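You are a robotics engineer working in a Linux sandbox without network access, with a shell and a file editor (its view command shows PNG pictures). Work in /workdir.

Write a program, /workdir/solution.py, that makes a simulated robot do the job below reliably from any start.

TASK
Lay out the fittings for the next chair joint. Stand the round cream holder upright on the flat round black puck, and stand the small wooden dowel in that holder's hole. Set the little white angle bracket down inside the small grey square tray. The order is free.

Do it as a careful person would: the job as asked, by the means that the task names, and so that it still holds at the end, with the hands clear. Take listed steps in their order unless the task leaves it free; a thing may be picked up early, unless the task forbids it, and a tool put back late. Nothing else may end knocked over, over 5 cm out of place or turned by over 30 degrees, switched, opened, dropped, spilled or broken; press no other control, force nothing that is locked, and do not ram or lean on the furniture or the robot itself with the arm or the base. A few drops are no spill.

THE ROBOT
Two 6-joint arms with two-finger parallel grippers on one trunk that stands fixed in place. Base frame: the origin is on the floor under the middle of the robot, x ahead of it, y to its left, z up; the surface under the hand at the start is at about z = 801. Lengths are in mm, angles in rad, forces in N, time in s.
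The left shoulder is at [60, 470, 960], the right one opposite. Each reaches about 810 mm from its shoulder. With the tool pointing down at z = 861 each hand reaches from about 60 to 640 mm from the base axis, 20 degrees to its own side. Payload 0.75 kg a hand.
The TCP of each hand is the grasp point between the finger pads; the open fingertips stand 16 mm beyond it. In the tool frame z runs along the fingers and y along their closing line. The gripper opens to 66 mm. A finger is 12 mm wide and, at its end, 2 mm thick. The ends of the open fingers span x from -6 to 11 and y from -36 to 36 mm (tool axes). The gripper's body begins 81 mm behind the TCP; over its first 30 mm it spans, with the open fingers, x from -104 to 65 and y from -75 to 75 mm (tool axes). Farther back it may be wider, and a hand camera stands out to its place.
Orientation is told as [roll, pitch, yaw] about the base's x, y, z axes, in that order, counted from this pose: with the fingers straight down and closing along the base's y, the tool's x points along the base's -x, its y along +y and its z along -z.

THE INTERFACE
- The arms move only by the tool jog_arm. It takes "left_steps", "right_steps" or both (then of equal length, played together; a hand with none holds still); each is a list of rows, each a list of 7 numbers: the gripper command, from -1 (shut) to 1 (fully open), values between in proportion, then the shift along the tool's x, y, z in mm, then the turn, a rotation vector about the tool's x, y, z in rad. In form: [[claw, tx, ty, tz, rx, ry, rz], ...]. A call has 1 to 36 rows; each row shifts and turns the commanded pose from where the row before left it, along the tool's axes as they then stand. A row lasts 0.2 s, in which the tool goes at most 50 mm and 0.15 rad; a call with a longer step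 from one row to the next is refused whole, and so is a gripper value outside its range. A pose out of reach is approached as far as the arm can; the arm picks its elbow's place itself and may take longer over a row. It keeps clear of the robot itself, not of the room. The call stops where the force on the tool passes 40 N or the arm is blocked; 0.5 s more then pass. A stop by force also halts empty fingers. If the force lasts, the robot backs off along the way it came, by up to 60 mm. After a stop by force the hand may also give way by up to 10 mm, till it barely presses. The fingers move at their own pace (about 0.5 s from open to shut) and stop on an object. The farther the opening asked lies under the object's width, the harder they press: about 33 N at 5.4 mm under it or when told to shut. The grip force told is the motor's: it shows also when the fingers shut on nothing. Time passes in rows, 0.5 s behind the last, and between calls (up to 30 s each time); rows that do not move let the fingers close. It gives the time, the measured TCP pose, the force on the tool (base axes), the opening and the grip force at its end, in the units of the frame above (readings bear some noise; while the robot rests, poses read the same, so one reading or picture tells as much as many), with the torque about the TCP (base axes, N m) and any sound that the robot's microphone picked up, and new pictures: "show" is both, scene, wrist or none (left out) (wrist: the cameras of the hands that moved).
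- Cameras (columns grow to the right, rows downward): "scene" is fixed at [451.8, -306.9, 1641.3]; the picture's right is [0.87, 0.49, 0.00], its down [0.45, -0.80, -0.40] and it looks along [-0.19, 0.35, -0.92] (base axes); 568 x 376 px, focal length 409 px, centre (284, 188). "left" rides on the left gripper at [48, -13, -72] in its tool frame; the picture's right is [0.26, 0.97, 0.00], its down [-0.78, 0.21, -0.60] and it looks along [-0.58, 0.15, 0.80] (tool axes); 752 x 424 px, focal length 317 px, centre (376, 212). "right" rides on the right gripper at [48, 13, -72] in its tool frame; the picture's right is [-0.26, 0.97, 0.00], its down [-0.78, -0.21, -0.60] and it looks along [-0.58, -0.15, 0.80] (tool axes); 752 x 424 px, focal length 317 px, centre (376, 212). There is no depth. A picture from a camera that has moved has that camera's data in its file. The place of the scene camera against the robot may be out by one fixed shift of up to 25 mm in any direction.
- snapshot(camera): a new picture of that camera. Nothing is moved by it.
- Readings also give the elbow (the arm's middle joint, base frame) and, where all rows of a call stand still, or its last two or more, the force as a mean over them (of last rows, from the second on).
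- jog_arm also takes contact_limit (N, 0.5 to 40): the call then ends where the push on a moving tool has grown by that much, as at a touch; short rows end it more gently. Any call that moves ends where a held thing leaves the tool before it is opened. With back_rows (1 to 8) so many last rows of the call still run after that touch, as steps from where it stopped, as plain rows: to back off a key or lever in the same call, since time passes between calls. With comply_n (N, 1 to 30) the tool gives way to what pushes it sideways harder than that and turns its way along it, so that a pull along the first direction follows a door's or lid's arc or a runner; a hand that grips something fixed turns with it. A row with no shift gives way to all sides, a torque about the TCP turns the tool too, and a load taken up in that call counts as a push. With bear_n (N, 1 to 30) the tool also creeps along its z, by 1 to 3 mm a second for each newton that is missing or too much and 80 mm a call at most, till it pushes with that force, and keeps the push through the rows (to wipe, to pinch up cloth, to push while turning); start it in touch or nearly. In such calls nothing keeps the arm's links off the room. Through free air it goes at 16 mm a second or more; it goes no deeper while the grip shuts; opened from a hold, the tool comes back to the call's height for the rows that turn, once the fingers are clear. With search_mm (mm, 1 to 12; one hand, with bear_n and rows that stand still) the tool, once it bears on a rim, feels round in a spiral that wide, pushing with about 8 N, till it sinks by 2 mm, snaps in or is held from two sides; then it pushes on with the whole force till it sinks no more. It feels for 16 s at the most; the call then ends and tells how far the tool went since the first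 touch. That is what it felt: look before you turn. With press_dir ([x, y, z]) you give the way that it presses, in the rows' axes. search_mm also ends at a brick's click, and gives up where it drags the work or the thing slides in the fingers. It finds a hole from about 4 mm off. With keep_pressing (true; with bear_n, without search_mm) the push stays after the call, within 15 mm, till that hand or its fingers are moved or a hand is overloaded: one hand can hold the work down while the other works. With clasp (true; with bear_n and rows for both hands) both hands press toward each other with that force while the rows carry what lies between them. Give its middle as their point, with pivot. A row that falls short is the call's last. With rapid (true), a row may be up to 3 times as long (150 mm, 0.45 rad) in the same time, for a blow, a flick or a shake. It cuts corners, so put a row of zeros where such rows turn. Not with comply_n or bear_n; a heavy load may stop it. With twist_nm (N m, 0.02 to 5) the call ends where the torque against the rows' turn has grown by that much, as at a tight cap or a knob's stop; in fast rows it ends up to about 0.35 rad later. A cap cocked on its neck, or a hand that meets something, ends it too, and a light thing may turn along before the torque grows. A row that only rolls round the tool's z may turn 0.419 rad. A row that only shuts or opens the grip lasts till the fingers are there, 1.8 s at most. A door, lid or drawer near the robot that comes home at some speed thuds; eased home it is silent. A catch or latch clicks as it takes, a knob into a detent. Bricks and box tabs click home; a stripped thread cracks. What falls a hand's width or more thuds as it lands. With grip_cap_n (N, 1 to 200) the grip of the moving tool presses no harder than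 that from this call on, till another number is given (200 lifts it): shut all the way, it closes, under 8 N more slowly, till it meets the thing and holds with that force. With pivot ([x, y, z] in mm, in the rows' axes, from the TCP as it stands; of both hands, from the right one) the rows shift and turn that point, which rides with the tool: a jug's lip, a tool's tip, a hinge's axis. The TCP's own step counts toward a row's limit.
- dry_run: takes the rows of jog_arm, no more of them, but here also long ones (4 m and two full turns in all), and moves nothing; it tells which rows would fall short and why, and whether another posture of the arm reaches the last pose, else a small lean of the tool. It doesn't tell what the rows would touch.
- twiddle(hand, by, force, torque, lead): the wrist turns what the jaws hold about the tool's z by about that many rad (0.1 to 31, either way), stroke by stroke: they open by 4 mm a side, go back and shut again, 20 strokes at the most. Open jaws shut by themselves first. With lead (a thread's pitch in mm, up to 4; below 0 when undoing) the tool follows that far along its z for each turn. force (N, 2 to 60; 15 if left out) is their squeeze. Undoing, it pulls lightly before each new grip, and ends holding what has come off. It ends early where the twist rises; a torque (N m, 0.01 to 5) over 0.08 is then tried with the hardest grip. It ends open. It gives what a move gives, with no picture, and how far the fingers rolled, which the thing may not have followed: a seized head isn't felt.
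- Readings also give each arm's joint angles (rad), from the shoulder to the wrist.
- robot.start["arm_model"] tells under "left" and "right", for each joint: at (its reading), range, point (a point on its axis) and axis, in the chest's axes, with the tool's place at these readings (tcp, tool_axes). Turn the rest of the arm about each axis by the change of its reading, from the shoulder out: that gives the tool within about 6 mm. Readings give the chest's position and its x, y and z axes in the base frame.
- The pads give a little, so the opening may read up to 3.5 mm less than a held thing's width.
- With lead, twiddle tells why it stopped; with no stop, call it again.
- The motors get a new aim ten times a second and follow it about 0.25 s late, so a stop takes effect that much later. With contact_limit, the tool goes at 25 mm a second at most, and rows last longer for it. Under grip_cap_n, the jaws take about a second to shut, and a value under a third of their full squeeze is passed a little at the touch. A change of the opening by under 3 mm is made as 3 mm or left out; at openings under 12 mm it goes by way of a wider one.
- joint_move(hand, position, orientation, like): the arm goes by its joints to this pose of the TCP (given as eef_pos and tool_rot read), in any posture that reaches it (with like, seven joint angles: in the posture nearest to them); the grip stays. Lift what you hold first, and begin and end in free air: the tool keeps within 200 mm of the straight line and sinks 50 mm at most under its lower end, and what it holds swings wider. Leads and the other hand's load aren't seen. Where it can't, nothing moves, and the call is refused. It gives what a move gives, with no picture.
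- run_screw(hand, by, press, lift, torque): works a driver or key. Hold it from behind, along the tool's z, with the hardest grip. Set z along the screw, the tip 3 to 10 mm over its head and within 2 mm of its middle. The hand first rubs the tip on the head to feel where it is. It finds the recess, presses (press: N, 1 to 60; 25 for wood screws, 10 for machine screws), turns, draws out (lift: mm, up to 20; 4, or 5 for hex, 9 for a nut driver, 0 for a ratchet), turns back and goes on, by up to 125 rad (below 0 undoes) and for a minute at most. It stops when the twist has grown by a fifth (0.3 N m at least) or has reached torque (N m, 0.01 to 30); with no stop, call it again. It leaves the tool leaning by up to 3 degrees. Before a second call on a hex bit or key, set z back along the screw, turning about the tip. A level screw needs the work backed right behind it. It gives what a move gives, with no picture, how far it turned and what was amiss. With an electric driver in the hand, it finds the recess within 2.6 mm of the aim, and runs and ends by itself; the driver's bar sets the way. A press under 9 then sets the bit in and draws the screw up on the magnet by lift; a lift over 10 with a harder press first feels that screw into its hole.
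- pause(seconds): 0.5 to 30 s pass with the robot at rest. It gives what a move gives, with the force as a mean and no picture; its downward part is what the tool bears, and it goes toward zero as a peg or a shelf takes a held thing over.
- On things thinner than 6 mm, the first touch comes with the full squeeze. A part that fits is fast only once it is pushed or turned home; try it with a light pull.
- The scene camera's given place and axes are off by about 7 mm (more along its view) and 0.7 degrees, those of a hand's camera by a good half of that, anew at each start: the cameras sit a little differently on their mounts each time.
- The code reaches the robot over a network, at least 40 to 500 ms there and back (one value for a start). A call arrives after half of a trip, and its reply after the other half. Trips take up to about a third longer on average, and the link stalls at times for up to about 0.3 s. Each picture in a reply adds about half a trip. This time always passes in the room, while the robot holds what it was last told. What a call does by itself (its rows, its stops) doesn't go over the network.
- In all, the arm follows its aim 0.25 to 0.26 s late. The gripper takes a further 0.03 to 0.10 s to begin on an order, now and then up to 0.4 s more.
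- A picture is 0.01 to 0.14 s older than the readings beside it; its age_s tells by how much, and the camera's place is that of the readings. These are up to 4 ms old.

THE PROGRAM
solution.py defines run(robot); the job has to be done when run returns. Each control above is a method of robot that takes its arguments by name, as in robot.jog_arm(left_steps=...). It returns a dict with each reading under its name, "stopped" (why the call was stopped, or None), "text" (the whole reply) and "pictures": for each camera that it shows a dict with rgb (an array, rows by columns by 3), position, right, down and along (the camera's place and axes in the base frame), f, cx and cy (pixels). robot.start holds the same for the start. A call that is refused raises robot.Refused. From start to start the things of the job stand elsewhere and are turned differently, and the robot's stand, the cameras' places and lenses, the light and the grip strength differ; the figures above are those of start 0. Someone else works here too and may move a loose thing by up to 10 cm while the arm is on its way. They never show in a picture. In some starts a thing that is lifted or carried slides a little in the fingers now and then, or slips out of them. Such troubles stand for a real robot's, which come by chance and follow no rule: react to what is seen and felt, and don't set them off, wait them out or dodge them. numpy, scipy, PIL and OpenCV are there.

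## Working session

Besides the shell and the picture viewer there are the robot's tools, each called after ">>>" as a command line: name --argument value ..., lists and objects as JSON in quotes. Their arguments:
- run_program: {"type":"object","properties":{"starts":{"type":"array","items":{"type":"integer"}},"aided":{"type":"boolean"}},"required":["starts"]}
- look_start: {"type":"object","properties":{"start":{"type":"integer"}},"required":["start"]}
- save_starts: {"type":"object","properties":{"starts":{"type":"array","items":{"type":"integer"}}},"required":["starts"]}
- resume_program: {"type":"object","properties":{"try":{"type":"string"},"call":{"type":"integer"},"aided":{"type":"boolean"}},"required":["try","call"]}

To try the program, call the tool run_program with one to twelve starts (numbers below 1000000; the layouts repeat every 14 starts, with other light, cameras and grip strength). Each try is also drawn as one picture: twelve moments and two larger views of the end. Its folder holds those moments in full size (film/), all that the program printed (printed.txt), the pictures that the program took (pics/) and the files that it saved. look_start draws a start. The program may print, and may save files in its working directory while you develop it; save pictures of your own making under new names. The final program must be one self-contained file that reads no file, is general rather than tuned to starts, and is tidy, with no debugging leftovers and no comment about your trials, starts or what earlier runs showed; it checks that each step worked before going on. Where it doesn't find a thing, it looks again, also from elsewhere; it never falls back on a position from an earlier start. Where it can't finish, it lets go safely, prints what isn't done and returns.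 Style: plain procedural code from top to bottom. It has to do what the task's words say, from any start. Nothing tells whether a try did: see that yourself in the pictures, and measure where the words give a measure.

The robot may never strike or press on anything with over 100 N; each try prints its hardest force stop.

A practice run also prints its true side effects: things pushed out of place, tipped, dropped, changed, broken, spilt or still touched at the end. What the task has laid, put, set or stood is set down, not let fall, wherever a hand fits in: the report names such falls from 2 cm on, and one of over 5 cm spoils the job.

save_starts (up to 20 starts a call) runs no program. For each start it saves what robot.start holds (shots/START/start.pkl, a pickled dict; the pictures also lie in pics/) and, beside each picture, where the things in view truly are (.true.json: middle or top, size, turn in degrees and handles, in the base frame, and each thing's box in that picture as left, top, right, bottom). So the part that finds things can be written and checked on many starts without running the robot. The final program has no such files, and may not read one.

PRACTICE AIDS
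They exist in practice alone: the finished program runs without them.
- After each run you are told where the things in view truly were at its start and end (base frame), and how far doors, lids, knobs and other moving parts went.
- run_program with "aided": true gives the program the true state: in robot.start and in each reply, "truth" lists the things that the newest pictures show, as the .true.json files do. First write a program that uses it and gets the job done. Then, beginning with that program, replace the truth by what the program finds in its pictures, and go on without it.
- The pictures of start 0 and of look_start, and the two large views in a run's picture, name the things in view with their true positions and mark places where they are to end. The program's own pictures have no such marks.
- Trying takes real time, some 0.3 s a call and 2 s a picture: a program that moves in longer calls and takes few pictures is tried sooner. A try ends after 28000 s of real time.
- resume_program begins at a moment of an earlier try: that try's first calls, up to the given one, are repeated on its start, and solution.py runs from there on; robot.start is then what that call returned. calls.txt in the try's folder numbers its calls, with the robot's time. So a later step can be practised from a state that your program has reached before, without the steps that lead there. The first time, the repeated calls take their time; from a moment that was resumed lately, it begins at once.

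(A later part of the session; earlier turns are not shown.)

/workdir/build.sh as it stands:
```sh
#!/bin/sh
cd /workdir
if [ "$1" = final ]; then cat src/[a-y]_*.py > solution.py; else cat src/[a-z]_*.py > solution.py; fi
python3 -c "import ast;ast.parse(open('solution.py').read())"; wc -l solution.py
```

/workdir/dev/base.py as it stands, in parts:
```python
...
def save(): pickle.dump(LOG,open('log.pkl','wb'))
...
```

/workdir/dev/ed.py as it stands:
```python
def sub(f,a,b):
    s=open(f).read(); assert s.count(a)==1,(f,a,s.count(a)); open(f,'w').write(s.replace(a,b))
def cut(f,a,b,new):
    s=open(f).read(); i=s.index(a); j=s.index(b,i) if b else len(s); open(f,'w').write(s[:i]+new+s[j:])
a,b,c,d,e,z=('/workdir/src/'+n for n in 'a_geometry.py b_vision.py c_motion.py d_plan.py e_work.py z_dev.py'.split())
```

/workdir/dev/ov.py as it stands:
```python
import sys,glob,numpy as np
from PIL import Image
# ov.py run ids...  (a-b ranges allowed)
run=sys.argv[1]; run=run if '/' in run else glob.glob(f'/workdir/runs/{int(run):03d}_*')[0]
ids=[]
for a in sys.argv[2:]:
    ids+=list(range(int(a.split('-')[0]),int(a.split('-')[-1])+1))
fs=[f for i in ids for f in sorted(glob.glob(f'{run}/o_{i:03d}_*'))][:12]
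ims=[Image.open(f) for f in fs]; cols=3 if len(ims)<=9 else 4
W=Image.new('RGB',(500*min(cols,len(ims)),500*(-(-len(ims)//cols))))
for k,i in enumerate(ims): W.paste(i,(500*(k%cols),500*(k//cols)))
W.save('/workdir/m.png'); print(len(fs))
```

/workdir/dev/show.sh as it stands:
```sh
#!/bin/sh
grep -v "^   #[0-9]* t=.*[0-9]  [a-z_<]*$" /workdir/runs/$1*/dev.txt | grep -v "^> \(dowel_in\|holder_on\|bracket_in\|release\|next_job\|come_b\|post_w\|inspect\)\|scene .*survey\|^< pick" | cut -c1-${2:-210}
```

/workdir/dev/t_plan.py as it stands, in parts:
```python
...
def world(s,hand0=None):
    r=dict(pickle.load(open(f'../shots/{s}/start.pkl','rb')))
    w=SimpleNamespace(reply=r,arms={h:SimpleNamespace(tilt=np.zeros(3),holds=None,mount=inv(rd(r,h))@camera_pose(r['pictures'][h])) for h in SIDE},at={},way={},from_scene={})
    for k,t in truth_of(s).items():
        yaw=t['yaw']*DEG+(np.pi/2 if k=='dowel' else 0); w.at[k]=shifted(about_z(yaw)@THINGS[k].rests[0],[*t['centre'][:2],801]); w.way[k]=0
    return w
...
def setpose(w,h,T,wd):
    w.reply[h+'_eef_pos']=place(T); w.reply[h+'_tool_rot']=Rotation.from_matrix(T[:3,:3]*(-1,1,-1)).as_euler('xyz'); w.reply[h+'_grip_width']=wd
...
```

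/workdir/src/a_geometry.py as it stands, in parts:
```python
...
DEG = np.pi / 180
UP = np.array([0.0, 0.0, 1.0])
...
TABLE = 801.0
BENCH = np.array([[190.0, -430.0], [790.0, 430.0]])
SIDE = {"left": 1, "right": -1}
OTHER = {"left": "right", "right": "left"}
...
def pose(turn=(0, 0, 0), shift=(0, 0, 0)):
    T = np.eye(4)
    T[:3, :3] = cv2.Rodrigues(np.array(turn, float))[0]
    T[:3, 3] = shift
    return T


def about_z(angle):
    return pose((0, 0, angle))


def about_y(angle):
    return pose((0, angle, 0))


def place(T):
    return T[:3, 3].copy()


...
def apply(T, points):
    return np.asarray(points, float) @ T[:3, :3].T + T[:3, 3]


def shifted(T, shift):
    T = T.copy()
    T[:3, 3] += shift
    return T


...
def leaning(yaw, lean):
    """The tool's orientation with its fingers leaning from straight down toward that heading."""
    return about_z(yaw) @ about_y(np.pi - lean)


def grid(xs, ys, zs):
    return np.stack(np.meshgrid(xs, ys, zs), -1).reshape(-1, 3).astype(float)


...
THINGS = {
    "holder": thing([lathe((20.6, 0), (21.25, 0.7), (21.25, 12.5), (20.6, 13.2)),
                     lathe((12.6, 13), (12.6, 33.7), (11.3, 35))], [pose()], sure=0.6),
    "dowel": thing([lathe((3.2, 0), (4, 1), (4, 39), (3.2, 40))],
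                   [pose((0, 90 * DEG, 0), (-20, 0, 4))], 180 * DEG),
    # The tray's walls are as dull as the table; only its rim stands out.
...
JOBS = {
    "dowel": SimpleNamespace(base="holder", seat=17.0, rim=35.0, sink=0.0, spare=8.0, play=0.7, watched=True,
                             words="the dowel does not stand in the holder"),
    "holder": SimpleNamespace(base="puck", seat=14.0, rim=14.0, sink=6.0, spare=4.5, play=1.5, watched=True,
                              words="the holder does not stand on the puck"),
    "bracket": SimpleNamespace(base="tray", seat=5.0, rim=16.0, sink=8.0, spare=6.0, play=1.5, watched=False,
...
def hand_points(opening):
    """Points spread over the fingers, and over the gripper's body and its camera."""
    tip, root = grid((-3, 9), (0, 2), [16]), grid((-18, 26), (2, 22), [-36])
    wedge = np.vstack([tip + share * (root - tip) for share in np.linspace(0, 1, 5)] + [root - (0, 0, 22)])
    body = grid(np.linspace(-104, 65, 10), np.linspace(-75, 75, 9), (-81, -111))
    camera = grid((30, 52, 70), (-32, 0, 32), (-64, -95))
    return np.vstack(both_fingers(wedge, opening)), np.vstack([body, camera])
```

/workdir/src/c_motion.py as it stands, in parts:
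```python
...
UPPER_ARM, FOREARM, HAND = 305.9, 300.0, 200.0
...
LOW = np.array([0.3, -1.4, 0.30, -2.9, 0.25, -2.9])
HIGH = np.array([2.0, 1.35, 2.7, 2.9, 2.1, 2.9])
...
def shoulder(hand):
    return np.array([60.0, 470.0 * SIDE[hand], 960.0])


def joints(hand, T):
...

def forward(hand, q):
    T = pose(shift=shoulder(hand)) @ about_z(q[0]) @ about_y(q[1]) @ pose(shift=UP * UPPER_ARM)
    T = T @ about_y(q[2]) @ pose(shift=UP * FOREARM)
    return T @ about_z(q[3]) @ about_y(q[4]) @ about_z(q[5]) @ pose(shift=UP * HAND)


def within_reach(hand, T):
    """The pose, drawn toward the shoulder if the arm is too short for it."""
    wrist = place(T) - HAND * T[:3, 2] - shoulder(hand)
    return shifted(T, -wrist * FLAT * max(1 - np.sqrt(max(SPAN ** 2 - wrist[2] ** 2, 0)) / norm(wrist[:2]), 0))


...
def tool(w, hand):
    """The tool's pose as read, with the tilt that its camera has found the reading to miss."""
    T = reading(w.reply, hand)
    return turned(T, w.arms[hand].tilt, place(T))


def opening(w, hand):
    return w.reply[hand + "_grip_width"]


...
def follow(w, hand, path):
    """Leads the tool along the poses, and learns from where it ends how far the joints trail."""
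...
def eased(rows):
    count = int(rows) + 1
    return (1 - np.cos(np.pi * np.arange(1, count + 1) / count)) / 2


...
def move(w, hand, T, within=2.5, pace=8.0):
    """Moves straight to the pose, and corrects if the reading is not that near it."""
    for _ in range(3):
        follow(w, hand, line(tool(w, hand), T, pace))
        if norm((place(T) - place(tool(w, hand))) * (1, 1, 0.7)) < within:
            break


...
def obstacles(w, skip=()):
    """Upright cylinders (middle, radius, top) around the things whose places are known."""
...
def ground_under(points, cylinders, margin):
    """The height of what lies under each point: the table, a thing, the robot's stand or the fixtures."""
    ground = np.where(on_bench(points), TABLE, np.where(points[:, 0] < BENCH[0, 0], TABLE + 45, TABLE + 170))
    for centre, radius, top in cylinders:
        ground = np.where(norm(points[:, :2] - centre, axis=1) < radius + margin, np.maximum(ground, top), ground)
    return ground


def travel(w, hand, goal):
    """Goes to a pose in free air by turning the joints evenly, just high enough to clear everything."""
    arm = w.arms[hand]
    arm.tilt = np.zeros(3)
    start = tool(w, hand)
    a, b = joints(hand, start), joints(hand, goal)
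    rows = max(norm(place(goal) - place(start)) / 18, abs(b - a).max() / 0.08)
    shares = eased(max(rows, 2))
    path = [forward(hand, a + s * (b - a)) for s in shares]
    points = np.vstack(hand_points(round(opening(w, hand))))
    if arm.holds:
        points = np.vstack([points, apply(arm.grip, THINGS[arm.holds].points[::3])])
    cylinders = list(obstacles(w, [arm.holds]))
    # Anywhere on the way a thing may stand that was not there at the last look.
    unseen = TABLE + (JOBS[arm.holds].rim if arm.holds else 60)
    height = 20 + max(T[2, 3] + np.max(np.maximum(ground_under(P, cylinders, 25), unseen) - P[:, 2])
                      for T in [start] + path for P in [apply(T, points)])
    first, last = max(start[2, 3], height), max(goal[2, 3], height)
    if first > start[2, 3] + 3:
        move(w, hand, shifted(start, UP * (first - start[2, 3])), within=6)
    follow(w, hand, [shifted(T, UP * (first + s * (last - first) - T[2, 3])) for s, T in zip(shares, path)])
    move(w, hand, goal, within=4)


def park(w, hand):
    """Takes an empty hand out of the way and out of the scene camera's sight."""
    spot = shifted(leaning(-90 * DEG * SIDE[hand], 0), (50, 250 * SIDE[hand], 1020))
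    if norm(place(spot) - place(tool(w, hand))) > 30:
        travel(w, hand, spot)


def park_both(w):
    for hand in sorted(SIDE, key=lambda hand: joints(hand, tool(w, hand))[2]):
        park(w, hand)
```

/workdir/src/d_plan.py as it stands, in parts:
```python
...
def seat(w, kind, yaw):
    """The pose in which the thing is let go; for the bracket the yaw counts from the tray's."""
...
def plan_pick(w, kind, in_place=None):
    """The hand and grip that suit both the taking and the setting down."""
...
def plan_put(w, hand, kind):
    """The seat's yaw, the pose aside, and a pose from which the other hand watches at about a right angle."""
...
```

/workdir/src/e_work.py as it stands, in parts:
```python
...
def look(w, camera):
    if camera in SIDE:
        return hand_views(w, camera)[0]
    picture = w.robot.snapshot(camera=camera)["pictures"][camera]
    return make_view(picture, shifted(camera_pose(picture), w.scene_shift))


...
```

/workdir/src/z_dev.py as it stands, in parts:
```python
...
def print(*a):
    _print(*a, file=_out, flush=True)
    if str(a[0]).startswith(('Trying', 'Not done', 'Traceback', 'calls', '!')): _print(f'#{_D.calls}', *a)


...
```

>>> run_program --starts '[12,13,19,20,21,22]' --aided true

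```text
start 12: the program ran to its end; ended at 863 s after 507 calls; force stops 3, the hardest at 40 N; side effects: none; picture: runs/016_start12/film.png
truly, at the start (base frame, mm): dowel holder 1 middle [330.0, 94.0, 819.0], turned -9.0 degrees; locating puck middle [621.0, -35.0, 808.0], turned -7.0 degrees; wooden dowel middle [430.0, 200.0, 805.0], turned -90.0 degrees; hole of dowel holder 1 top [330.0, 94.0, 815.0], turned -9.0 degrees; seat bracket middle [357.0, -174.0, 812.0], turned -90.0 degrees; bracket nest top [399.0, -48.0, 806.0], turned -5.0 degrees; bracket tray middle [399.0, -48.0, 809.0], turned -5.0 degrees
truly, at the end (base frame, mm): dowel holder 1 middle [624.0, -34.0, 833.0], turned -86.0 degrees; locating puck middle [621.0, -35.0, 808.0], turned -7.0 degrees; wooden dowel middle [624.0, -33.0, 849.0], turned -126.0 degrees; hole of dowel holder 1 top [624.0, -34.0, 829.0], turned -86.0 degrees; seat bracket middle [396.0, -50.0, 817.0], turned -6.0 degrees; bracket nest top [397.0, -48.0, 806.0], turned -5.0 degrees
#40 Trying again: stopped in row 16 (right hand): the force on the tool passed its limit at 40 N (the readings are from after the stop) (hand on the other arm); the commanded pose is now the measured one.
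#116 Trying again: stopped in row 16 (right hand): the force on the tool passed its limit at 40 N (the readings are from after the stop) (hand on the other arm); the commanded pose is now the measured one.
#194 Trying again: stopped in row 16 (right hand): the force on the tool passed its limit at 40 N (the readings are from after the stop) (hand on the other arm); the commanded pose is now the measured one.
#426 Trying again: the bracket has moved.
#507 calls 507 cpu 74

start 13: the program ran to its end; ended at 511 s after 289 calls; force stops 1, the hardest at 40 N; side effects: none; picture: runs/016_start13/film.png
truly, at the start (base frame, mm): dowel holder 1 middle [494.0, -26.0, 819.0], turned -106.0 degrees; locating puck middle [538.0, 83.0, 808.0], turned -82.0 degrees; wooden dowel middle [430.0, 200.0, 805.0], turned -90.0 degrees; hole of dowel holder 1 top [494.0, -26.0, 815.0], turned -106.0 degrees; seat bracket middle [414.0, -86.0, 812.0], turned 43.0 degrees; bracket nest top [360.0, -23.0, 806.0], turned 154.0 degrees; bracket tray middle [360.0, -23.0, 809.0], turned 154.0 degrees
truly, at the end (base frame, mm): dowel holder 1 middle [539.0, 83.0, 833.0], turned -167.0 degrees; locating puck middle [538.0, 83.0, 808.0], turned -82.0 degrees; wooden dowel middle [538.0, 82.0, 849.0], turned -45.0 degrees; hole of dowel holder 1 top [539.0, 83.0, 829.0], turned -167.0 degrees; seat bracket middle [358.0, -23.0, 817.0], turned 63.0 degrees; bracket nest top [359.0, -24.0, 806.0], turned 154.0 degrees; bracket tray middle [359.0, -24.0, 809.0], turned 154.0 degrees
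#122 ! hest position: [0.0, -0.1, 960.0] chest axes: [[1.0, 0.0, 0.0], [0.0, 1.0, 0.0], [0.0, 0.0, 1.0]] stopped in row 9 (left hand): the held thing left the tool; the commanded pose is now the measured one
#122 Trying again: stopped in row 9 (left hand): the held thing left the tool; the commanded pose is now the measured one.
#201 Trying again: stopped in row 9 (right hand): the force on the tool passed its limit at 40 N (the readings are from after the stop) (hand on the other arm); the commanded pose is now the measured one.
#289 calls 289 cpu 25

start 19: the program ran to its end; ended at 466 s after 241 calls; force stops 0; side effects: none; picture: runs/016_start19/film.png
truly, at the start (base frame, mm): dowel holder 1 middle [364.0, 55.0, 819.0], turned 27.0 degrees; locating puck middle [613.0, 81.0, 808.0], turned -166.0 degrees; wooden dowel middle [380.0, 150.0, 805.0], turned -90.0 degrees; hole of dowel holder 1 top [364.0, 55.0, 815.0], turned 27.0 degrees; seat bracket middle [339.0, -168.0, 812.0], turned -24.0 degrees; bracket nest top [400.0, -55.0, 806.0], turned -23.0 degrees; bracket tray middle [400.0, -55.0, 809.0], turned -23.0 degrees
truly, at the end (base frame, mm): dowel holder 1 middle [614.0, 81.0, 833.0], turned 0.0 degrees; locating puck middle [613.0, 81.0, 808.0], turned -166.0 degrees; wooden dowel middle [613.0, 80.0, 849.0], turned 36.0 degrees; hole of dowel holder 1 top [614.0, 81.0, 829.0], turned 0.0 degrees; seat bracket middle [399.0, -55.0, 817.0], turned -22.0 degrees; bracket nest top [400.0, -54.0, 806.0], turned -22.0 degrees
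#241 calls 241 cpu 26

start 20: the program ran to its end; ended at 468 s after 254 calls; force stops 5, the hardest at 40 N; side effects: none; picture: runs/016_start20/film.png
truly, at the start (base frame, mm): dowel holder 1 middle [415.0, -61.0, 819.0], turned 33.0 degrees; locating puck middle [514.0, -29.0, 808.0], turned 18.0 degrees; wooden dowel middle [380.0, 150.0, 805.0], turned -90.0 degrees; hole of dowel holder 1 top [415.0, -61.0, 815.0], turned 33.0 degrees; seat bracket middle [340.0, -90.0, 812.0], turned -76.0 degrees; bracket nest top [444.0, -199.0, 806.0], turned 156.0 degrees; bracket tray middle [444.0, -199.0, 809.0], turned 156.0 degrees; long spacer block middle [520.0, -536.0, 825.0], turned -90.0 degrees
truly, at the end (base frame, mm): dowel holder 1 middle [516.0, -29.0, 833.0], turned 83.0 degrees; locating puck middle [515.0, -29.0, 808.0], turned 17.0 degrees; wooden dowel middle [516.0, -29.0, 849.0], turned 60.0 degrees; hole of dowel holder 1 top [516.0, -29.0, 829.0], turned 83.0 degrees; seat bracket middle [443.0, -199.0, 817.0], turned -114.0 degrees; bracket nest top [444.0, -200.0, 806.0], turned 156.0 degrees
#88 Trying again: stopped in row 11 (left hand): the force on the tool passed its limit at 40 N (the readings are from after the stop) (hand on the other arm); the commanded pose is now the measured one.
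#89 Trying again: stopped in row 7 (left hand): the force on the tool passed its limit at 40 N (the readings are from after the stop) (hand on the other arm); the commanded pose is now the measured one.
#90 Trying again: stopped in row 7 (left hand): the force on the tool passed its limit at 40 N (the readings are from after the stop) (hand on the other arm); the commanded pose is now the measured one.
#163 Trying again: stopped in row 14 (right hand): the force on the tool passed its limit at 40 N (the readings are from after the stop) (hand on the other arm); the commanded pose is now the measured one.
#164 Trying again: stopped in row 8 (right hand): the force on the tool passed its limit at 40 N (the readings are from after the stop) (hand on the other arm); the commanded pose is now the measured one.
#254 calls 254 cpu 26

start 21: the program ran to its end; ended at 673 s after 357 calls; force stops 2, the hardest at 40 N; side effects: none; picture: runs/016_start21/film.png
truly, at the start (base frame, mm): dowel holder 1 middle [445.0, 120.0, 819.0], turned 10.0 degrees; locating puck middle [519.0, 22.0, 808.0], turned 103.0 degrees; wooden dowel middle [380.0, 150.0, 805.0], turned -90.0 degrees; hole of dowel holder 1 top [445.0, 120.0, 815.0], turned 10.0 degrees; seat bracket middle [357.0, -186.0, 812.0], turned -108.0 degrees; bracket nest top [417.0, -141.0, 806.0], turned 126.0 degrees; bracket tray middle [417.0, -141.0, 809.0], turned 126.0 degrees
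truly, at the end (base frame, mm): dowel holder 1 middle [519.0, 21.0, 833.0], turned -118.0 degrees; locating puck middle [518.0, 22.0, 808.0], turned 104.0 degrees; wooden dowel middle [520.0, 21.0, 849.0], turned -33.0 degrees; hole of dowel holder 1 top [519.0, 21.0, 829.0], turned -118.0 degrees; seat bracket middle [417.0, -139.0, 817.0], turned -143.0 degrees; bracket nest top [418.0, -141.0, 806.0], turned 126.0 degrees; bracket tray middle [418.0, -141.0, 809.0], turned 126.0 degrees
#126 ! est position: [0.2, -0.2, 960.2] chest axes: [[1.0, 0.0, 0.0], [0.0, 1.0, 0.0], [0.0, 0.0, 1.0]] stopped in row 17 (left hand): the held thing left the tool; the commanded pose is now the measured one
#126 Trying again: stopped in row 17 (left hand): the held thing left the tool; the commanded pose is now the measured one.
#196 Trying again: stopped in row 13 (left hand): the force on the tool passed its limit at 40 N (the readings are from after the stop) (hand on the other arm); the commanded pose is now the measured one.
#197 Trying again: stopped in row 7 (left hand): the force on the tool passed its limit at 40 N (the readings are from after the stop); the commanded pose is now the measured one.
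#248 Trying again: the tray has moved.
#357 calls 357 cpu 36

start 22: the program ran to its end; ended at 836 s after 514 calls; force stops 1, the hardest at 40 N; side effects: none; picture: runs/016_start22/film.png
truly, at the start (base frame, mm): dowel holder 1 middle [421.0, 15.0, 819.0], turned -4.0 degrees; locating puck middle [588.0, -57.0, 808.0], turned 24.0 degrees; wooden dowel middle [380.0, 150.0, 805.0], turned -90.0 degrees; hole of dowel holder 1 top [421.0, 15.0, 815.0], turned -4.0 degrees; seat bracket middle [347.0, -75.0, 812.0], turned -44.0 degrees; bracket nest top [439.0, -231.0, 806.0], turned 140.0 degrees; bracket tray middle [439.0, -231.0, 809.0], turned 140.0 degrees
truly, at the end (base frame, mm): dowel holder 1 middle [590.0, -56.0, 833.0], turned -7.0 degrees; locating puck middle [588.0, -57.0, 808.0], turned 24.0 degrees; wooden dowel middle [590.0, -56.0, 849.0], turned -26.0 degrees; hole of dowel holder 1 top [590.0, -56.0, 829.0], turned -7.0 degrees; seat bracket middle [440.0, -227.0, 817.0], turned -128.0 degrees; bracket nest top [441.0, -228.0, 806.0], turned 142.0 degrees; bracket tray middle [441.0, -228.0, 809.0], turned 142.0 degrees
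#70 Trying again: stopped in row 12 (left hand): the force on the tool passed its limit at 40 N (the readings are from after the stop) (hand on the other arm); the commanded pose is now the measured one.
#414 Trying again: the bracket won't go to its seat.
#514 calls 514 cpu 37
```

```bash
cd /workdir; for s in 12 13 20 21 22; do echo == $s; grep -B4 "^Trying" runs/016_start$s/dev.txt | cut -c1-130,250-330 | grep -v "^  find\|^  fit\|^       \|^chest\|^stopped"; done
```

```text
== 12
   #40 t=85 r 23 p [222.9 -74.3 937.1] F [13.6 14.4 -3.9] w 65.5 stopped in row 16 (right hand): the force on the tool passed its e travel<post_watcher<put  -0.1, 959.8]
stops so far: 1, the hardest at 40 N
Trying again: stopped in row 16 (right hand): the force on the tool passed its limit at 40 N (the readings are from after the stop
--
   #116 t=216 r 23 p [216.4 -72.4 946.1] F [ 7.7 10.4  2.5] w 66.1 stopped in row 16 (right hand): the force on the tool passed itone travel<post_watcher<put 959.8]
stops so far: 2, the hardest at 40 N
Trying again: stopped in row 16 (right hand): the force on the tool passed its limit at 40 N (the readings are from after the stop
--
   #194 t=343 r 23 p [219.9 -64.6 937.9] F [ 7.2 11.6  0.4] w 66.1 stopped in row 16 (right hand): the force on the tool passed itone travel<post_watcher<put  -0.1, 959.8]
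stops so far: 3, the hardest at 40 N
Trying again: stopped in row 16 (right hand): the force on the tool passed its limit at 40 N (the readings are from after the stop
--
   #424 t=722 r  2 p [ 337.5 -153.7  874.7] F [3.9 2.9 3.8] w 66.1  move<pick
   #425 t=722 r  1 p [ 337.2 -154.   874.4] F [-0.4 -2.   3. ] w 26.9  <genexpr><set_opening<pick
Trying again: the bracket has moved.
== 13
left joints allow a turn about the tool's z of: [3.142, -2.967]
Trying again: stopped in row 9 (left hand): the held thing left the tool; the commanded pose is now the measured one.
--
   #201 t=348 r 27 p [316.9  12.8 928.1] F [ -6.4 -15.4   2.5] w 66.0 stopped in row 9 (right hand): the force on the tool passed d one travel<park<park_both , -0.1, 960.0]
stops so far: 1, the hardest at 40 N
Trying again: stopped in row 9 (right hand): the force on the tool passed its limit at 40 N (the readings are from after the stop)
== 20
   #88 t=157 l 28 p [286.6 -22.8 930.8] F [-8.1 10.   1. ] w 65.8 stopped in row 11 (left hand): the force on the tool passed its e travel<park<park_both , -0.2, 959.9]
stops so far: 1, the hardest at 40 N
Trying again: stopped in row 11 (left hand): the force on the tool passed its limit at 40 N (the readings are from after the stop)
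--
   #89 t=159 l 22 p [261.9  -1.6 935.8] F [-6.5 12.3  0.5] w 65.8 stopped in row 7 (left hand): the force on the tool passed its l travel<park<park_both 0, -0.2, 959.9]
stops so far: 2, the hardest at 40 N
Trying again: stopped in row 7 (left hand): the force on the tool passed its limit at 40 N (the readings are from after the stop) 
--
   #90 t=161 l 20 p [232.   20.4 944.9] F [-5.  10.3  0.4] w 65.3 stopped in row 7 (left hand): the force on the tool passed its l travel<park<park_both 0, -0.2, 959.9]
stops so far: 3, the hardest at 40 N
Trying again: stopped in row 7 (left hand): the force on the tool passed its limit at 40 N (the readings are from after the stop) 
--
   #163 t=296 r 31 p [336.5 -37.8 954.3] F [ -7.2 -10.4   0.2] w 65.9 stopped in row 14 (right hand): the force on the tool passeded one travel<park<park_both 959.9]
stops so far: 4, the hardest at 40 N
Trying again: stopped in row 14 (right hand): the force on the tool passed its limit at 40 N (the readings are from after the stop
--
   #164 t=299 r 22 p [295.3 -59.1 962.5] F [ -7.7 -12.1  -1.2] w 65.6 stopped in row 8 (right hand): the force on the tool passed d one travel<park<park_both , -0.2, 959.9]
stops so far: 5, the hardest at 40 N
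Trying again: stopped in row 8 (right hand): the force on the tool passed its limit at 40 N (the readings are from after the stop)
== 21
left joints allow a turn about the tool's z of: [3.491, -2.443]
Trying again: stopped in row 17 (left hand): the held thing left the tool; the commanded pose is now the measured one.
--
   #196 t=364 l 31 p [345.3  27.2 947. ] F [-7.   9.6  0.2] w 65.6 stopped in row 13 (left hand): the force on the tool passed itsne travel<park<park_both , -0.2, 960.2]
stops so far: 1, the hardest at 40 N
Trying again: stopped in row 13 (left hand): the force on the tool passed its limit at 40 N (the readings are from after the stop)
--
stops so far: 2, the hardest at 40 N
Trying again: stopped in row 7 (left hand): the force on the tool passed its limit at 40 N (the readings are from after the stop);
--
stops so far: 2, the hardest at 40 N
Trying again: the tray has moved.
== 22
   #70 t=136 l 27 p [259.5  30.2 944.5] F [-7.5 10.9  0.4] w 62.0 stopped in row 12 (left hand): the force on the tool passed its e travel<park<park_both , -0.0, 960.1]
stops so far: 1, the hardest at 40 N
Trying again: stopped in row 12 (left hand): the force on the tool passed its limit at 40 N (the readings are from after the stop)
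--
   #414 lower [ 447.  -237.1  816. ] 0.8/29.2 1.1/27.1 0.5/24.9 1.2/21.9 2.2/18.4 2.0/17.5 0.6/17.6 0.5/16.6 1.8/16.4 2.6/16.5 F [
Trying again: the bracket won't go to its seat.
```

```bash
cd /workdir/dev; python3 - <<'E'
from ed import *
sub(a,'''    """Points spread over the fingers, and over the gripper's body and its camera."""''','''    """Points spread over the fingers, and over the gripper's body, its camera and the wrist."""''')
sub(a,'''np.vstack([body, camera])''','''np.vstack([body, camera, wrist])''')
sub(a,'''(-64, -95))
''','''(-64, -95))
    wrist = grid((-35, 0, 35), (-35, 0, 35), (-140, -170, -200, -230))
''')
cut(c,'def forward','def within_reach','''def elbow_pose(hand, q):
    return pose(shift=shoulder(hand)) @ about_z(q[0]) @ about_y(q[1]) @ pose(shift=UP * UPPER_ARM) @ about_y(q[2])


def forward(hand, q):
    return elbow_pose(hand, q) @ pose((0, 0, q[3]), UP * FOREARM) @ about_y(q[4]) @ pose((0, 0, q[5]), UP * HAND)


def arm_points(hand, T, width):
    """Points spread over the forearm and the hand, with the tool at T."""
    forearm = grid((-30, 30), (-30, 30), np.linspace(0, FOREARM, 11))
    return np.vstack([apply(elbow_pose(hand, joints(hand, T)), forearm), apply(T, np.vstack(hand_points(width)))])


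''')
cut(c,'def travel','def park(','''def route(w, hand, goal, bend):
    """Poses that lead to the goal by turning the joints evenly, just high enough to clear everything.

    The waist turns ahead of the other joints if the bend is above 0, and after them if it is below.
    """
    arm, start = w.arms[hand], tool(w, hand)
    a, b = joints(hand, start), joints(hand, goal)
    shares = eased((1 + 0.2 * abs(bend)) * max(norm(place(goal) - place(start)) / 18, abs(b - a).max() / 0.08, 2))
    path = [forward(hand, a + (s + bend * s * (1 - s) * np.eye(6)[0]) * (b - a)) for s in shares]
    points = np.vstack(hand_points(round(opening(w, hand))))
    if arm.holds:
        points = np.vstack([points, apply(arm.grip, THINGS[arm.holds].points[::3])])
    cylinders = list(obstacles(w, [arm.holds]))
    # Anywhere on the way a thing may stand that was not there at the last look.
    unseen = TABLE + (JOBS[arm.holds].rim if arm.holds else 60)
    height = 20 + max(T[2, 3] + np.max(np.maximum(ground_under(P, cylinders, 25), unseen) - P[:, 2])
                      for T in [start] + path for P in [apply(T, points)])
    first, last = max(start[2, 3], height), max(goal[2, 3], height)
    return [shifted(T, UP * (first + s * (last - first) - T[2, 3])) for s, T in zip([0, *shares], [start] + path)]


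def crowding(w, hand, path):
    """How near a path comes to the other arm and to the fixtures beside the bench."""
    other = cKDTree(arm_points(OTHER[hand], tool(w, OTHER[hand]), round(opening(w, OTHER[hand]))))
    gaps = [min(other.query(points)[0].min(), BENCH[1, 1] + 60 - abs(points[points[:, 0] > 180, 1]).max(initial=0))
            for T in path for points in [arm_points(hand, T, round(opening(w, hand)))]]
    return np.mean(np.exp(-np.array(gaps) / 15))


def travel(w, hand, goal):
    """Goes to a pose in free air, by the route that leaves the most room."""
    w.arms[hand].tilt = np.zeros(3)
    routes = {bend: route(w, hand, goal, bend) for bend in range(-2, 3)}
    path = routes[min(routes, key=lambda bend: crowding(w, hand, routes[bend]) + 1e-4 * abs(bend))]
    if path[0][2, 3] > tool(w, hand)[2, 3] + 3:
        move(w, hand, path[0], within=6)
    follow(w, hand, path[1:])
    move(w, hand, goal, within=4)


def parked(hand):
    return shifted(leaning(-90 * DEG * SIDE[hand], 0), (50, 250 * SIDE[hand], 1020))


''')
cut(c,'''    spot = shifted(leaning(-90''','def park_both','''    if norm(place(parked(hand)) - place(tool(w, hand))) > 30:
        travel(w, hand, parked(hand))


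''')
E
cat > t_route.py <<'E'
from t_plan import *
import ld
def gaps(w,hand,path):
    other=cKDTree(arm_points(OTHER[hand],tool(w,OTHER[hand]),round(opening(w,OTHER[hand]))))
    P=[arm_points(hand,T,round(opening(w,hand))) for T in path]
    return [other.query(p)[0].min() for p in P],max(abs(p[p[:,0]>180,1]).max(initial=0) for p in P)
rng=np.random.default_rng(int(sys.argv[1])); R=[]
def go(w,h,goal,what):
    t=time.time(); routes={b:route(w,h,goal,b) for b in range(-2,3)}
    b=min(routes,key=lambda b:crowding(w,h,routes[b])+1e-4*abs(b)); g,y=gaps(w,h,routes[b]); g0,_=gaps(w,h,routes[0])
    R.append([min(g),y,time.time()-t,len(g)])
    if min(g)<min(60,g[0]-5,g[-1]-5) or min(g)<40 or y>435: print(s,k,what,h,'bend',b,'gap %.0f (direct %.0f) ends %.0f %.0f  y %.0f'%(min(g),min(g0),g[0],g[-1],y))
    setpose(w,h,goal,opening(w,h))
for s in range(14):
    w=world(s); k=''
    if int(sys.argv[1]):
        for k in w.at:
            for _ in range(50):
                T=shifted(w.at[k],[*rng.uniform(-70,70,2),0])
                if all(norm(place(T)-place(w.at[o]))>75 for o in w.at if o!=k) and 270<T[0,3]<650: w.at[k]=T; break
    for h in sorted(SIDE,key=lambda h:joints(h,tool(w,h))[2]): go(w,h,parked(h),'start')
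    for k in JOBS:
        try:
            p=plan_pick(w,k); a=w.arms[p.hand]; go(w,p.hand,p.look,'look'); a.grip=inv(p.T)@p.D; setpose(w,p.hand,shifted(p.T,UP*22),p.width); a.holds=k
            u=plan_put(w,p.hand,k)
        except Trouble as t: print(s,k,t); break
        T=seat(w,k,u.yaw)@inv(a.grip); o=OTHER[p.hand]
        go(w,p.hand,u.aside,'aside')
        if JOBS[k].watched: go(w,o,u.post,'post')
        a.holds=None; setpose(w,p.hand,shifted(T,UP*40),66)
        if k=='dowel': del w.at[k]
        else: w.at[k]=seat(w,k,u.yaw)
        for h in sorted(SIDE,key=lambda h:joints(h,tool(w,h))[2]): go(w,h,parked(h),'park')
print(np.percentile(R,[0,5,50,95,100],axis=0))
E
python3 t_route.py 0 & python3 t_route.py 1 > /tmp/r1; wait; cat /tmp/r1
```

```text
1 dowel post right bend 2 gap 40 (direct 2) ends 106 78  y 436
1 dowel park right bend -2 gap 56 (direct 6) ends 56 213  y 436
3 dowel aside left bend -2 gap 308 (direct 356) ends 356 429  y 440
3 dowel park left bend -2 gap 55 (direct 43) ends 55 258  y 435
4 dowel post right bend 2 gap 38 (direct 2) ends 102 80  y 439
4 dowel park right bend -2 gap 56 (direct 3) ends 56 206  y 439
5 dowel post right bend 2 gap 54 (direct 9) ends 101 76  y 427
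6 holder park right bend -2 gap 46 (direct 3) ends 71 200  y 418
7 holder park left bend -2 gap 45 (direct 4) ends 67 205  y 413
8 dowel aside left bend -2 gap 206 (direct 272) ends 277 338  y 436
8 dowel park left bend -2 gap 34 (direct 2) ends 55 138  y 433
9 dowel post right bend 2 gap 49 (direct 1) ends 127 90  y 423
9 holder park left bend -2 gap 17 (direct 1) ends 87 209  y 412
12 dowel post right bend 2 gap 39 (direct 2) ends 111 64  y 424
13 holder park left bend -2 gap 49 (direct 2) ends 75 176  y 440
[[ 17.38   0.     0.02   4.  ]
 [ 48.91   0.     0.04   4.  ]
 [158.69 361.82   0.18  25.  ]
 [292.   426.99   0.31  48.  ]
 [371.04 439.8    0.35  56.  ]]
1 dowel post right bend 2 gap 39 (direct 3) ends 100 82  y 438
1 dowel park right bend -2 gap 57 (direct 6) ends 57 198  y 438
1 holder park left bend -2 gap 17 (direct 2) ends 90 215  y 404
3 holder post left bend 1 gap 72 (direct 33) ends 339 72  y 440
4 dowel park left bend -2 gap 46 (direct 3) ends 61 131  y 421
8 dowel park left bend -2 gap 45 (direct 2) ends 50 166  y 417
9 holder park right bend -2 gap 13 (direct 2) ends 92 196  y 414
12 dowel post right bend 2 gap 41 (direct 1) ends 106 87  y 432
13 dowel park left bend -2 gap 56 (direct 1) ends 56 187  y 438
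[[ 12.89   0.     0.02   4.  ]
 [ 47.84   0.     0.03   4.  ]
 [153.49 371.53   0.17  25.  ]
 [292.   428.63   0.3   45.  ]
 [429.35 439.63   0.36  54.  ]]
```

```bash
cd /workdir/dev; python3 - <<'E'
from ed import *
sub(c,'''def route(w, hand, goal, bend):
    """Poses that lead to the goal by turning the joints evenly, just high enough to clear everything.

    The waist turns ahead of the other joints if the bend is above 0, and after them if it is below.
    """''','''def route(w, hand, goal, waist=0, wrist=0, rise=0):
    """Poses that lead to the goal by turning the joints evenly, just high enough to clear everything.

    For a detour, the waist or the wrist turns early (above 0) or late (below 0), or the path rises midway.
    """''')
sub(c,'(1 + 0.2 * abs(bend))','(1 + 0.2 * abs(waist))')
sub(c,'''(s + bend * s * (1 - s) * np.eye(6)[0]) * (b - a))''','''(s + s * (1 - s) * np.array([waist, 0, 0, wrist, wrist, wrist])) * (b - a))''')
sub(c,'''    return [shifted(T, UP * (first + s * (last - first) - T[2, 3])) for s, T in zip([0, *shares], [start] + path)]''',
'''    return [shifted(T, UP * (first + s * (last - first) + 4 * s * (1 - s) * rise - T[2, 3]))
            for s, T in zip([0, *shares], [start] + path)]''')
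sub(c,'''    routes = {bend: route(w, hand, goal, bend) for bend in range(-2, 3)}
    path = routes[min(routes, key=lambda bend: crowding(w, hand, routes[bend]) + 1e-4 * abs(bend))]
''','''    path = route(w, hand, goal)
    if crowding(w, hand, path) > 0.002 and not w.arms[hand].holds:
        detours = [route(w, hand, goal, *detour) for detour in product(range(-2, 3), (-1, 0, 1), (0, 90))]
        path = min(detours, key=lambda detour: crowding(w, hand, detour))
''')
cut('t_route.py','    t=time.time(); routes','    R.append','''    t=time.time(); b=(0,0,0); routes={b:route(w,h,goal)}
    if crowding(w,h,routes[b])>0.002 and not w.arms[h].holds: routes={b:route(w,h,goal,*b) for b in product(range(-2,3),(-1,0,1),(0,90))}
    b=min(routes,key=lambda b:crowding(w,h,routes[b])); g,y=gaps(w,h,routes[b]); g0,_=gaps(w,h,routes[0,0,0])
    Q=np.array([joints(h,T) for T in routes[b]]); Q[:,0]*=-SIDE[h]; dq=abs(np.diff(Q,axis=0)).max()
    if dq>.2 or (Q.min(0)<LOW-.1).any() or (Q.max(0)>HIGH+.1).any(): print(s,k,what,h,b,'joints',dq.round(2),Q.min(0),Q.max(0))
''')
E
python3 t_route.py 0 & python3 t_route.py 1 > /tmp/r1; wait; cat /tmp/r1
```

```text
1 dowel post right bend (2, -1, 90) gap 78 (direct 2) ends 106 78  y 438
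3 dowel aside left bend (0, 0, 0) gap 356 (direct 356) ends 356 429  y 440
4 dowel post right bend (2, -1, 90) gap 80 (direct 2) ends 102 80  y 438
8 dowel aside left bend (0, 0, 0) gap 272 (direct 272) ends 277 338  y 436
8 dowel park left bend (-2, 1, 90) gap 55 (direct 2) ends 55 138  y 437
13 holder park left bend (-2, 1, 90) gap 75 (direct 2) ends 75 176  y 443
[[ 44.31   0.     0.01   4.  ]
 [ 55.48   0.     0.01   4.  ]
 [164.32 360.97   0.04  25.  ]
 [292.   425.62   0.76  46.  ]
 [371.04 442.74   0.99  51.  ]]
1 dowel post right bend (2, -1, 90) gap 82 (direct 3) ends 100 82  y 436
13 dowel park left bend (-2, 1, 90) gap 56 (direct 1) ends 56 187  y 440
[[ 42.75   0.     0.01   4.  ]
 [ 56.48   0.     0.01   4.  ]
 [158.62 371.53   0.04  24.  ]
 [292.   426.82   0.78  45.  ]
 [432.63 440.02   0.97  51.  ]]
```

```bash
cd /workdir; ./build.sh; dev/show.sh 016_start22 230 | awk '/^> pick bracket/{n++} n==1' | head -60; echo; dev/show.sh 016_start21 230 | grep -B14 "tray has moved"
```

```text
1339 solution.py
> pick bracket
  find #158 right holder 0.1s 0.64 way 0 [598.3 -66.7 826.8] tilt [-0.5 -1.7  0. ] true [590. -56. 833.] err [  8.3 -10.7  -6.2] without_others<approach<pick
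  find #158 right tray 0.3s 0.88 way 0 [ 428.3 -235.8  819.1] tilt [ 1.1  1.2 -0. ] true [ 439. -231.  809.] err [-10.7  -4.8  10.1] without_others<approach<pick
  find #158 right bracket 0.8s 0.96 way 0 [348.8 -76.  809.9] tilt [-1.3  2.  -0. ] true [347. -75. 812.] err [ 1.8 -1.  -2.1] spot<approach<pick
   #160 t=333 r  1 p [325.9 -85.5 876.1] F [ -9.9 -13.6   0.2] w 27.0  <genexpr><set_opening<pick
  fit #161 bracket 0.98 | [-1.5 -1.1  0.1][0.2 0.  0.2] refine<pick
       bracket [350.8 -74.8 811.9] true [347. -75. 812.] err [ 3.8  0.2 -0.1]
   #163 t=338 r  1 p [343.7 -69.  845.1] F [ -9.3 -12.8   2.1] w 27.0  <genexpr><set_opening<pick
  fit #164 bracket 0.99 | [-2.4 -0.3  0.1][ 0.5 -0.5 -0.8] refine<pick
       bracket [348.3 -75.3 811.9] true [347. -75. 812.] err [ 1.3 -0.3 -0.1]
   #172 lower [342.7 -67.5 830.2] 1.8/14.6 2.0/12.5 1.2/11.1 0.6/8.8 1.0/7.1 1.4/2.5 1.7/1.3 2.4/-2.4 F [-9.4, -13.0, 2.6] pick
   #174 t=351 r  1 p [341.7 -70.1 827.9] F [-2.1 -0.9 -0.6] w 9.9  <genexpr><set_opening<pick
   #175 t=352 r  1 p [341.6 -69.9 828. ] F [ 0.6  2.5 -0.4] w 2.0  <genexpr><set_opening<pick
> put right bracket
  fit #180 bracket 0.99 | [ 1.2 -1.3  3.7][-0.8 -0.7 -0.1] come_beside<put
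       bracket [ 358.  -267.2  870.9] true [ 358. -266.  871.] err [-0.  -1.2 -0.1]
  find #180 right tray 0.4s 0.90 way 0 [ 433.1 -234.4  825.7] tilt [10.4  3.8  0. ] true [ 439. -231.  809.] err [-5.9 -3.4 16.7] spot<come_beside<put
  fit #182 bracket 0.93 #182 tray 0.79 | [0.1 0.1 0.2][-0.2  0.1 -0. ] [  6.2   4.6 -20.4][-0.4 -0.2 -4.3] [0. 0. 0.][0. 0. 0.] watch<put
       bracket [ 435.1 -244.5  856.6] true [ 434. -242.  858.] err [ 1.1 -2.5 -1.4]
       tray [ 443.1 -240.6  806.4] true [ 439. -231.  809.] err [ 4.1 -9.6 -2.6]
  fit #184 bracket 0.95 #184 tray 0.77 | [ 0.  -0.   0.2][ 0.2 -0.1  0.2] [-1.6  4.8  2.2][-0.6  0.1 -1.1] [0. 0. 0.][0. 0. 0.] watch<put
       bracket [ 443.1 -238.2  829.5] true [ 442. -236.  830.] err [ 1.1 -2.2 -0.5]
       tray [ 441.3 -235.2  808.6] true [ 439. -231.  809.] err [ 2.3 -4.2 -0.4]
   #198 lower [ 448.  -241.7  815.9] 3.7/26.0 1.6/25.8 0.6/25.7 2.4/22.9 2.1/21.5 0.7/21.6 0.6/20.0 0.4/18.6 3.5/17.9 3.1/17.3 2.4/17.0 1.3/17.2 0.2/17.2 1.2/16.9 F [16.2, 8.0, 11.2] put
  fit #200 bracket 0.94 #200 tray 0.77 | [0.1 0.  0.1][-0.1 -0.1 -0.1] [-2.3 -1.2 -0.2][-0.4 -0.1 -0.8] [0. 0. 0.][0. 0. 0.] watch<put
       bracket [ 440.  -234.2  830.1] true [ 439. -232.  831.] err [ 1.  -2.2 -0.9]
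       tray [ 439.1 -236.   808.5] true [ 437. -232.  809.] err [ 2.1 -4.  -0.5]
   #215 lower [ 445.5 -242.8  815.7] 2.7/28.2 2.4/27.6 1.6/24.7 1.7/24.5 1.9/24.7 1.9/23.0 1.4/22.8 0.6/21.1 2.9/19.9 2.0/17.9 1.6/17.6 1.0/17.4 0.7/17.5 0.6/17.4 0.5/17.4 F [10.4, 6.3, 10.7] put
  fit #217 bracket 0.93 #217 tray 0.82 | [0.  0.  0.1][-0.2  0.1 -0.1] [-2.8 -0.1 -3.4][-0.4 -0.2 -0.6] [0. 0. 0.][0. 0. 0.] watch<put
       bracket [ 439.  -235.   830.9] true [ 438. -233.  831.] err [ 1.  -2.  -0.1]
       tray [ 436.1 -235.7  805.2] true [ 436. -232.  809.] err [ 0.1 -3.7 -3.8]
   #228 lower [ 442.3 -242.6  812.2] 2.9/30.6 1.7/29.5 0.6/25.9 1.2/22.8 0.8/22.8 1.6/22.2 0.6/21.0 0.6/20.6 0.9/20.6 1.1/20.5 1.0/20.6 F [12.2, 5.2, 11.9] put
  fit #230 bracket 0.94 #230 tray 0.79 | [0.  0.  0.1][-0. -0.  0.] [1.5 0.4 2.7][-0.3  0.   0.2] [0. 0. 0.][0. 0. 0.] watch<put
       bracket [ 435.4 -235.   826.5] true [ 435. -233.  827.] err [ 0.4 -2.  -0.5]
       tray [ 437.5 -235.   808. ] true [ 436. -232.  809.] err [ 1.5 -3.  -1. ]
   #242 lower [ 444.3 -241.4  815. ] 1.9/25.4 3.3/22.9 1.6/21.7 1.3/21.7 0.3/20.0 2.7/19.8 2.2/18.4 1.9/17.9 1.4/18.0 0.7/17.8 0.5/17.8 0.3/17.7 F [15.2, 6.3, 12.6] put
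  fit #244 bracket 0.94 #244 tray 0.78 | [0.  0.  0.1][-0.  0. -0.] [-0.4 -1.   0.6][-0.3 -0.  -0.2] [0. 0. 0.][0. 0. 0.] watch<put
       bracket [ 438.3 -234.2  830.4] true [ 437. -232.  830.] err [ 1.3 -2.2  0.4]
       tray [ 437.1 -235.7  808.7] true [ 436. -232.  809.] err [ 1.1 -3.7 -0.3]
   #254 lower [ 442.6 -242.9  815.5] 2.0/27.5 1.7/26.9 0.7/25.7 0.7/24.9 0.3/23.1 0.6/21.8 0.6/19.7 1.1/17.7 0.9/17.6 0.8/17.4 F [-12.4, -8.5, 10.8] put
  fit #256 bracket 0.92 #256 tray 0.77 | [0.  0.  0.1][-0.  -0.1 -0.1] [ 0.5  0.1 -0. ][-0.3  0.1  0.5] [0. 0. 0.][0. 0. 0.] watch<put
       bracket [ 437.5 -235.2  832.1] true [ 437. -233.  832.] err [ 0.5 -2.2  0.1]
       tray [ 437.7 -235.4  808.7] true [ 436. -232.  809.] err [ 1.7 -3.4 -0.3]
   #266 lower [ 444.7 -242.8  815.5] 0.8/28.5 1.2/27.0 1.3/24.4 1.7/20.8 1.2/20.4 0.4/18.5 0.5/17.5 1.0/17.6 1.4/17.5 2.1/17.2 F [6.1, 3.7, 12.4] put
  fit #268 bracket 0.93 #268 tray 0.80 | [-0. -0.  0.][-0.1  0.1 -0. ] [ 0.7  0.5 -0.3][-0.4 -0.2  0.1] [0. 0. 0.][0. 0. 0.] watch<put
       bracket [ 437.6 -235.5  831.6] true [ 437. -234.  832.] err [ 0.6 -1.5 -0.4]
       tray [ 438.4 -234.6  808.4] true [ 437. -231.  809.] err [ 1.4 -3.6 -0.6]
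   #282 lower [ 444.4 -240.7  815.3] 1.9/29.7 1.6/28.5 1.6/27.7 1.2/26.6 1.2/24.7 0.7/22.7 1.6/22.4 2.2/21.6 1.5/19.9 0.7/18.1 0.6/17.4 0.5/17.6 0.5/17.6 0.7/17.4 F [-1.0, 0.0, 12.4] put
  fit #284 bracket 0.93 #284 tray 0.80 | [ 0. -0.  0.][-0.1  0.1 -0. ] [0.5 0.3 0.2][-0.4 -0.   0.6] [0. 0. 0.][0. 0. 0.] watch<put
       bracket [ 438.2 -235.3  831.4] true [ 437. -234.  831.] err [ 1.2 -1.3  0.4]
       tray [ 438.8 -233.9  808.7] true [ 437. -231.  809.] err [ 1.8 -2.9 -0.3]
   #295 lower [ 444.8 -241.5  815.5] 1.5/28.2 2.1/25.2 0.7/24.9 0.1/23.5 0.3/20.8 1.6/20.4 1.5/20.2 0.8/18.7 0.8/17.3 0.8/17.1 0.9/17.0 F [4.4, 0.3, 10.5] put
  fit #297 bracket 0.94 #297 tray 0.79 | [ 0. -0. -0.][ 0. -0.  0.] [-0.4  0.1  0. ][-0.3 -0.   0.2] [0. 0. 0.][0. 0. 0.] watch<put
       bracket [ 439.  -233.3  830.2] true [ 438. -232.  830.] err [ 1.  -1.3  0.2]
       tray [ 438.4 -233.5  808.8] true [ 437. -231.  809.] err [ 1.4 -2.5 -0.2]
   #305 lower [ 445.5 -240.1  815.6] 0.6/27.9 1.1/26.1 0.5/23.9 0.5/22.0 0.4/20.1 0.4/18.1 0.3/17.1 0.4/16.7 F [5.4, 1.9, 12.9] put
  fit #307 bracket 0.93 #307 tray 0.81 | [ 0.  0. -0.][-0.  0.  0.] [ 0.1 -0.1  0.3][-0.2 -0.1 -0.1] [0. 0. 0.][0. 0. 0.] watch<put
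       bracket [ 438.6 -231.9  830.8] true [ 438. -231.  831.] err [ 0.6 -0.9 -0.2]
       tray [ 438.4 -233.3  809.2] true [ 437. -231.  809.] err [ 1.4 -2.3  0.2]
   #315 lower [ 444.  -240.1  815.9] 1.4/26.4 1.4/26.0 1.0/24.3 0.3/22.3 0.8/19.6 0.2/18.0 0.5/17.2 0.4/16.7 F [9.5, 5.3, 15.1] put

       tray [ 427.9 -147.4  834. ] true [ 417. -141.  809.] err [10.9 -6.4 25. ]
   #246 t=469 r  2 p [ 431.2 -161.6  874. ] F [-11.5  -9.2   0.2] w 2.0  move<put s the arm can: row 1 (row 1: joint 6 at its end (1 is at the shoulder); short by 6.0 mm and 0.07 rad)
right joints allow a turn about the tool's z of: [0.0, -6.109]
chest position: [0.2, -0.2, 960.2]
chest axes: [[1.0, 0.0, 0.0], [0.0, 1.0, 0.0], [0.0, 0.0, 1.0]]
stops so far: 2, the hardest at 40 N
   #247 t=470 r  3 p [ 432.1 -162.1  874.1] F [-11.5  -8.1   0.1] w 2.0  move<put  the arm can: row 2 (row 2: joint 6 at its end (1 is at the shoulder); short by 3.0 mm and 0.035 rad)
right joints allow a turn about the tool's z of: [0.0, -6.109]
chest position: [0.2, -0.2, 960.2]
chest axes: [[1.0, 0.0, 0.0], [0.0, 1.0, 0.0], [0.0, 0.0, 1.0]]
stops so far: 2, the hardest at 40 N
  fit #248 bracket 0.80 #248 tray 0.48 | [0. 0. 0.][ 0.1 -0.1  0. ] [ 0.8 -0.6 -1.1][ 0.  -0.1 -0.7] [0. 0. 0.][0. 0. 0.] watch<put
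       bracket [ 427.9 -152.8  856.6] true [ 427. -148.  861.] err [ 0.9 -4.8 -4.4]
       tray [ 428.7 -147.8  832.9] true [ 417. -141.  809.] err [11.7 -6.8 23.9]
Trying again: the tray has moved.
```

```bash
cd /workdir; dev/show.sh 016_start21 200 | grep -B30 "tray has moved" | grep "tray\|bracket" | cut -c1-190; python3 dev/ov.py runs/016_start22 180 184 297; cp m.png m1.png;  python3 dev/ov.py runs/016_start21 232-245; python3 -c "
from PIL import Image
a,b=Image.open('m1.png'),Image.open('m.png'); W=Image.new('RGB',(max(a.width,b.width),a.height+b.height)); W.paste(a,(0,0)); W.paste(b,(0,a.height)); W.save('m.png')"
```

```text
  find #238 right tray 0.8s 0.91 way 0 [ 411.6 -140.5  829. ] tilt [ 9.5  2.5 -0. ] true [ 417. -141.  809.] err [-5.4  0.5 20. ] spot<come_beside<put
  fit #240 bracket 0.77 #240 tray 0.62 | [0.1 0.1 0.1][-0.1  0.1  0. ] [11.6  2.2  2.4][-0.6  0.1 -6. ] [0. 0. 0.][0. 0. 0.] watch<put
       bracket [ 416.  -148.1  860.7] true [ 415. -143.  865.] err [ 1.  -5.1 -4.3]
       tray [ 425.7 -147.7  833.7] true [ 417. -141.  809.] err [ 8.7 -6.7 24.7]
  fit #244 bracket 0.83 #244 tray 0.57 | [-0.1 -0.1 -0. ][ 0.1 -0.2  0.1] [ 2.1 -0.2  0.2][-0.2 -0.  -0.9] [0. 0. 0.][0. 0. 0.] watch<put
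       bracket [ 423.7 -150.6  856.8] true [ 423. -146.  860.] err [ 0.7 -4.6 -3.2]
       tray [ 427.9 -147.4  834. ] true [ 417. -141.  809.] err [10.9 -6.4 25. ]
  fit #248 bracket 0.80 #248 tray 0.48 | [0. 0. 0.][ 0.1 -0.1  0. ] [ 0.8 -0.6 -1.1][ 0.  -0.1 -0.7] [0. 0. 0.][0. 0. 0.] watch<put
       bracket [ 427.9 -152.8  856.6] true [ 427. -148.  861.] err [ 0.9 -4.8 -4.4]
       tray [ 428.7 -147.8  832.9] true [ 417. -141.  809.] err [11.7 -6.8 23.9]
Trying again: the tray has moved.
4
4
```

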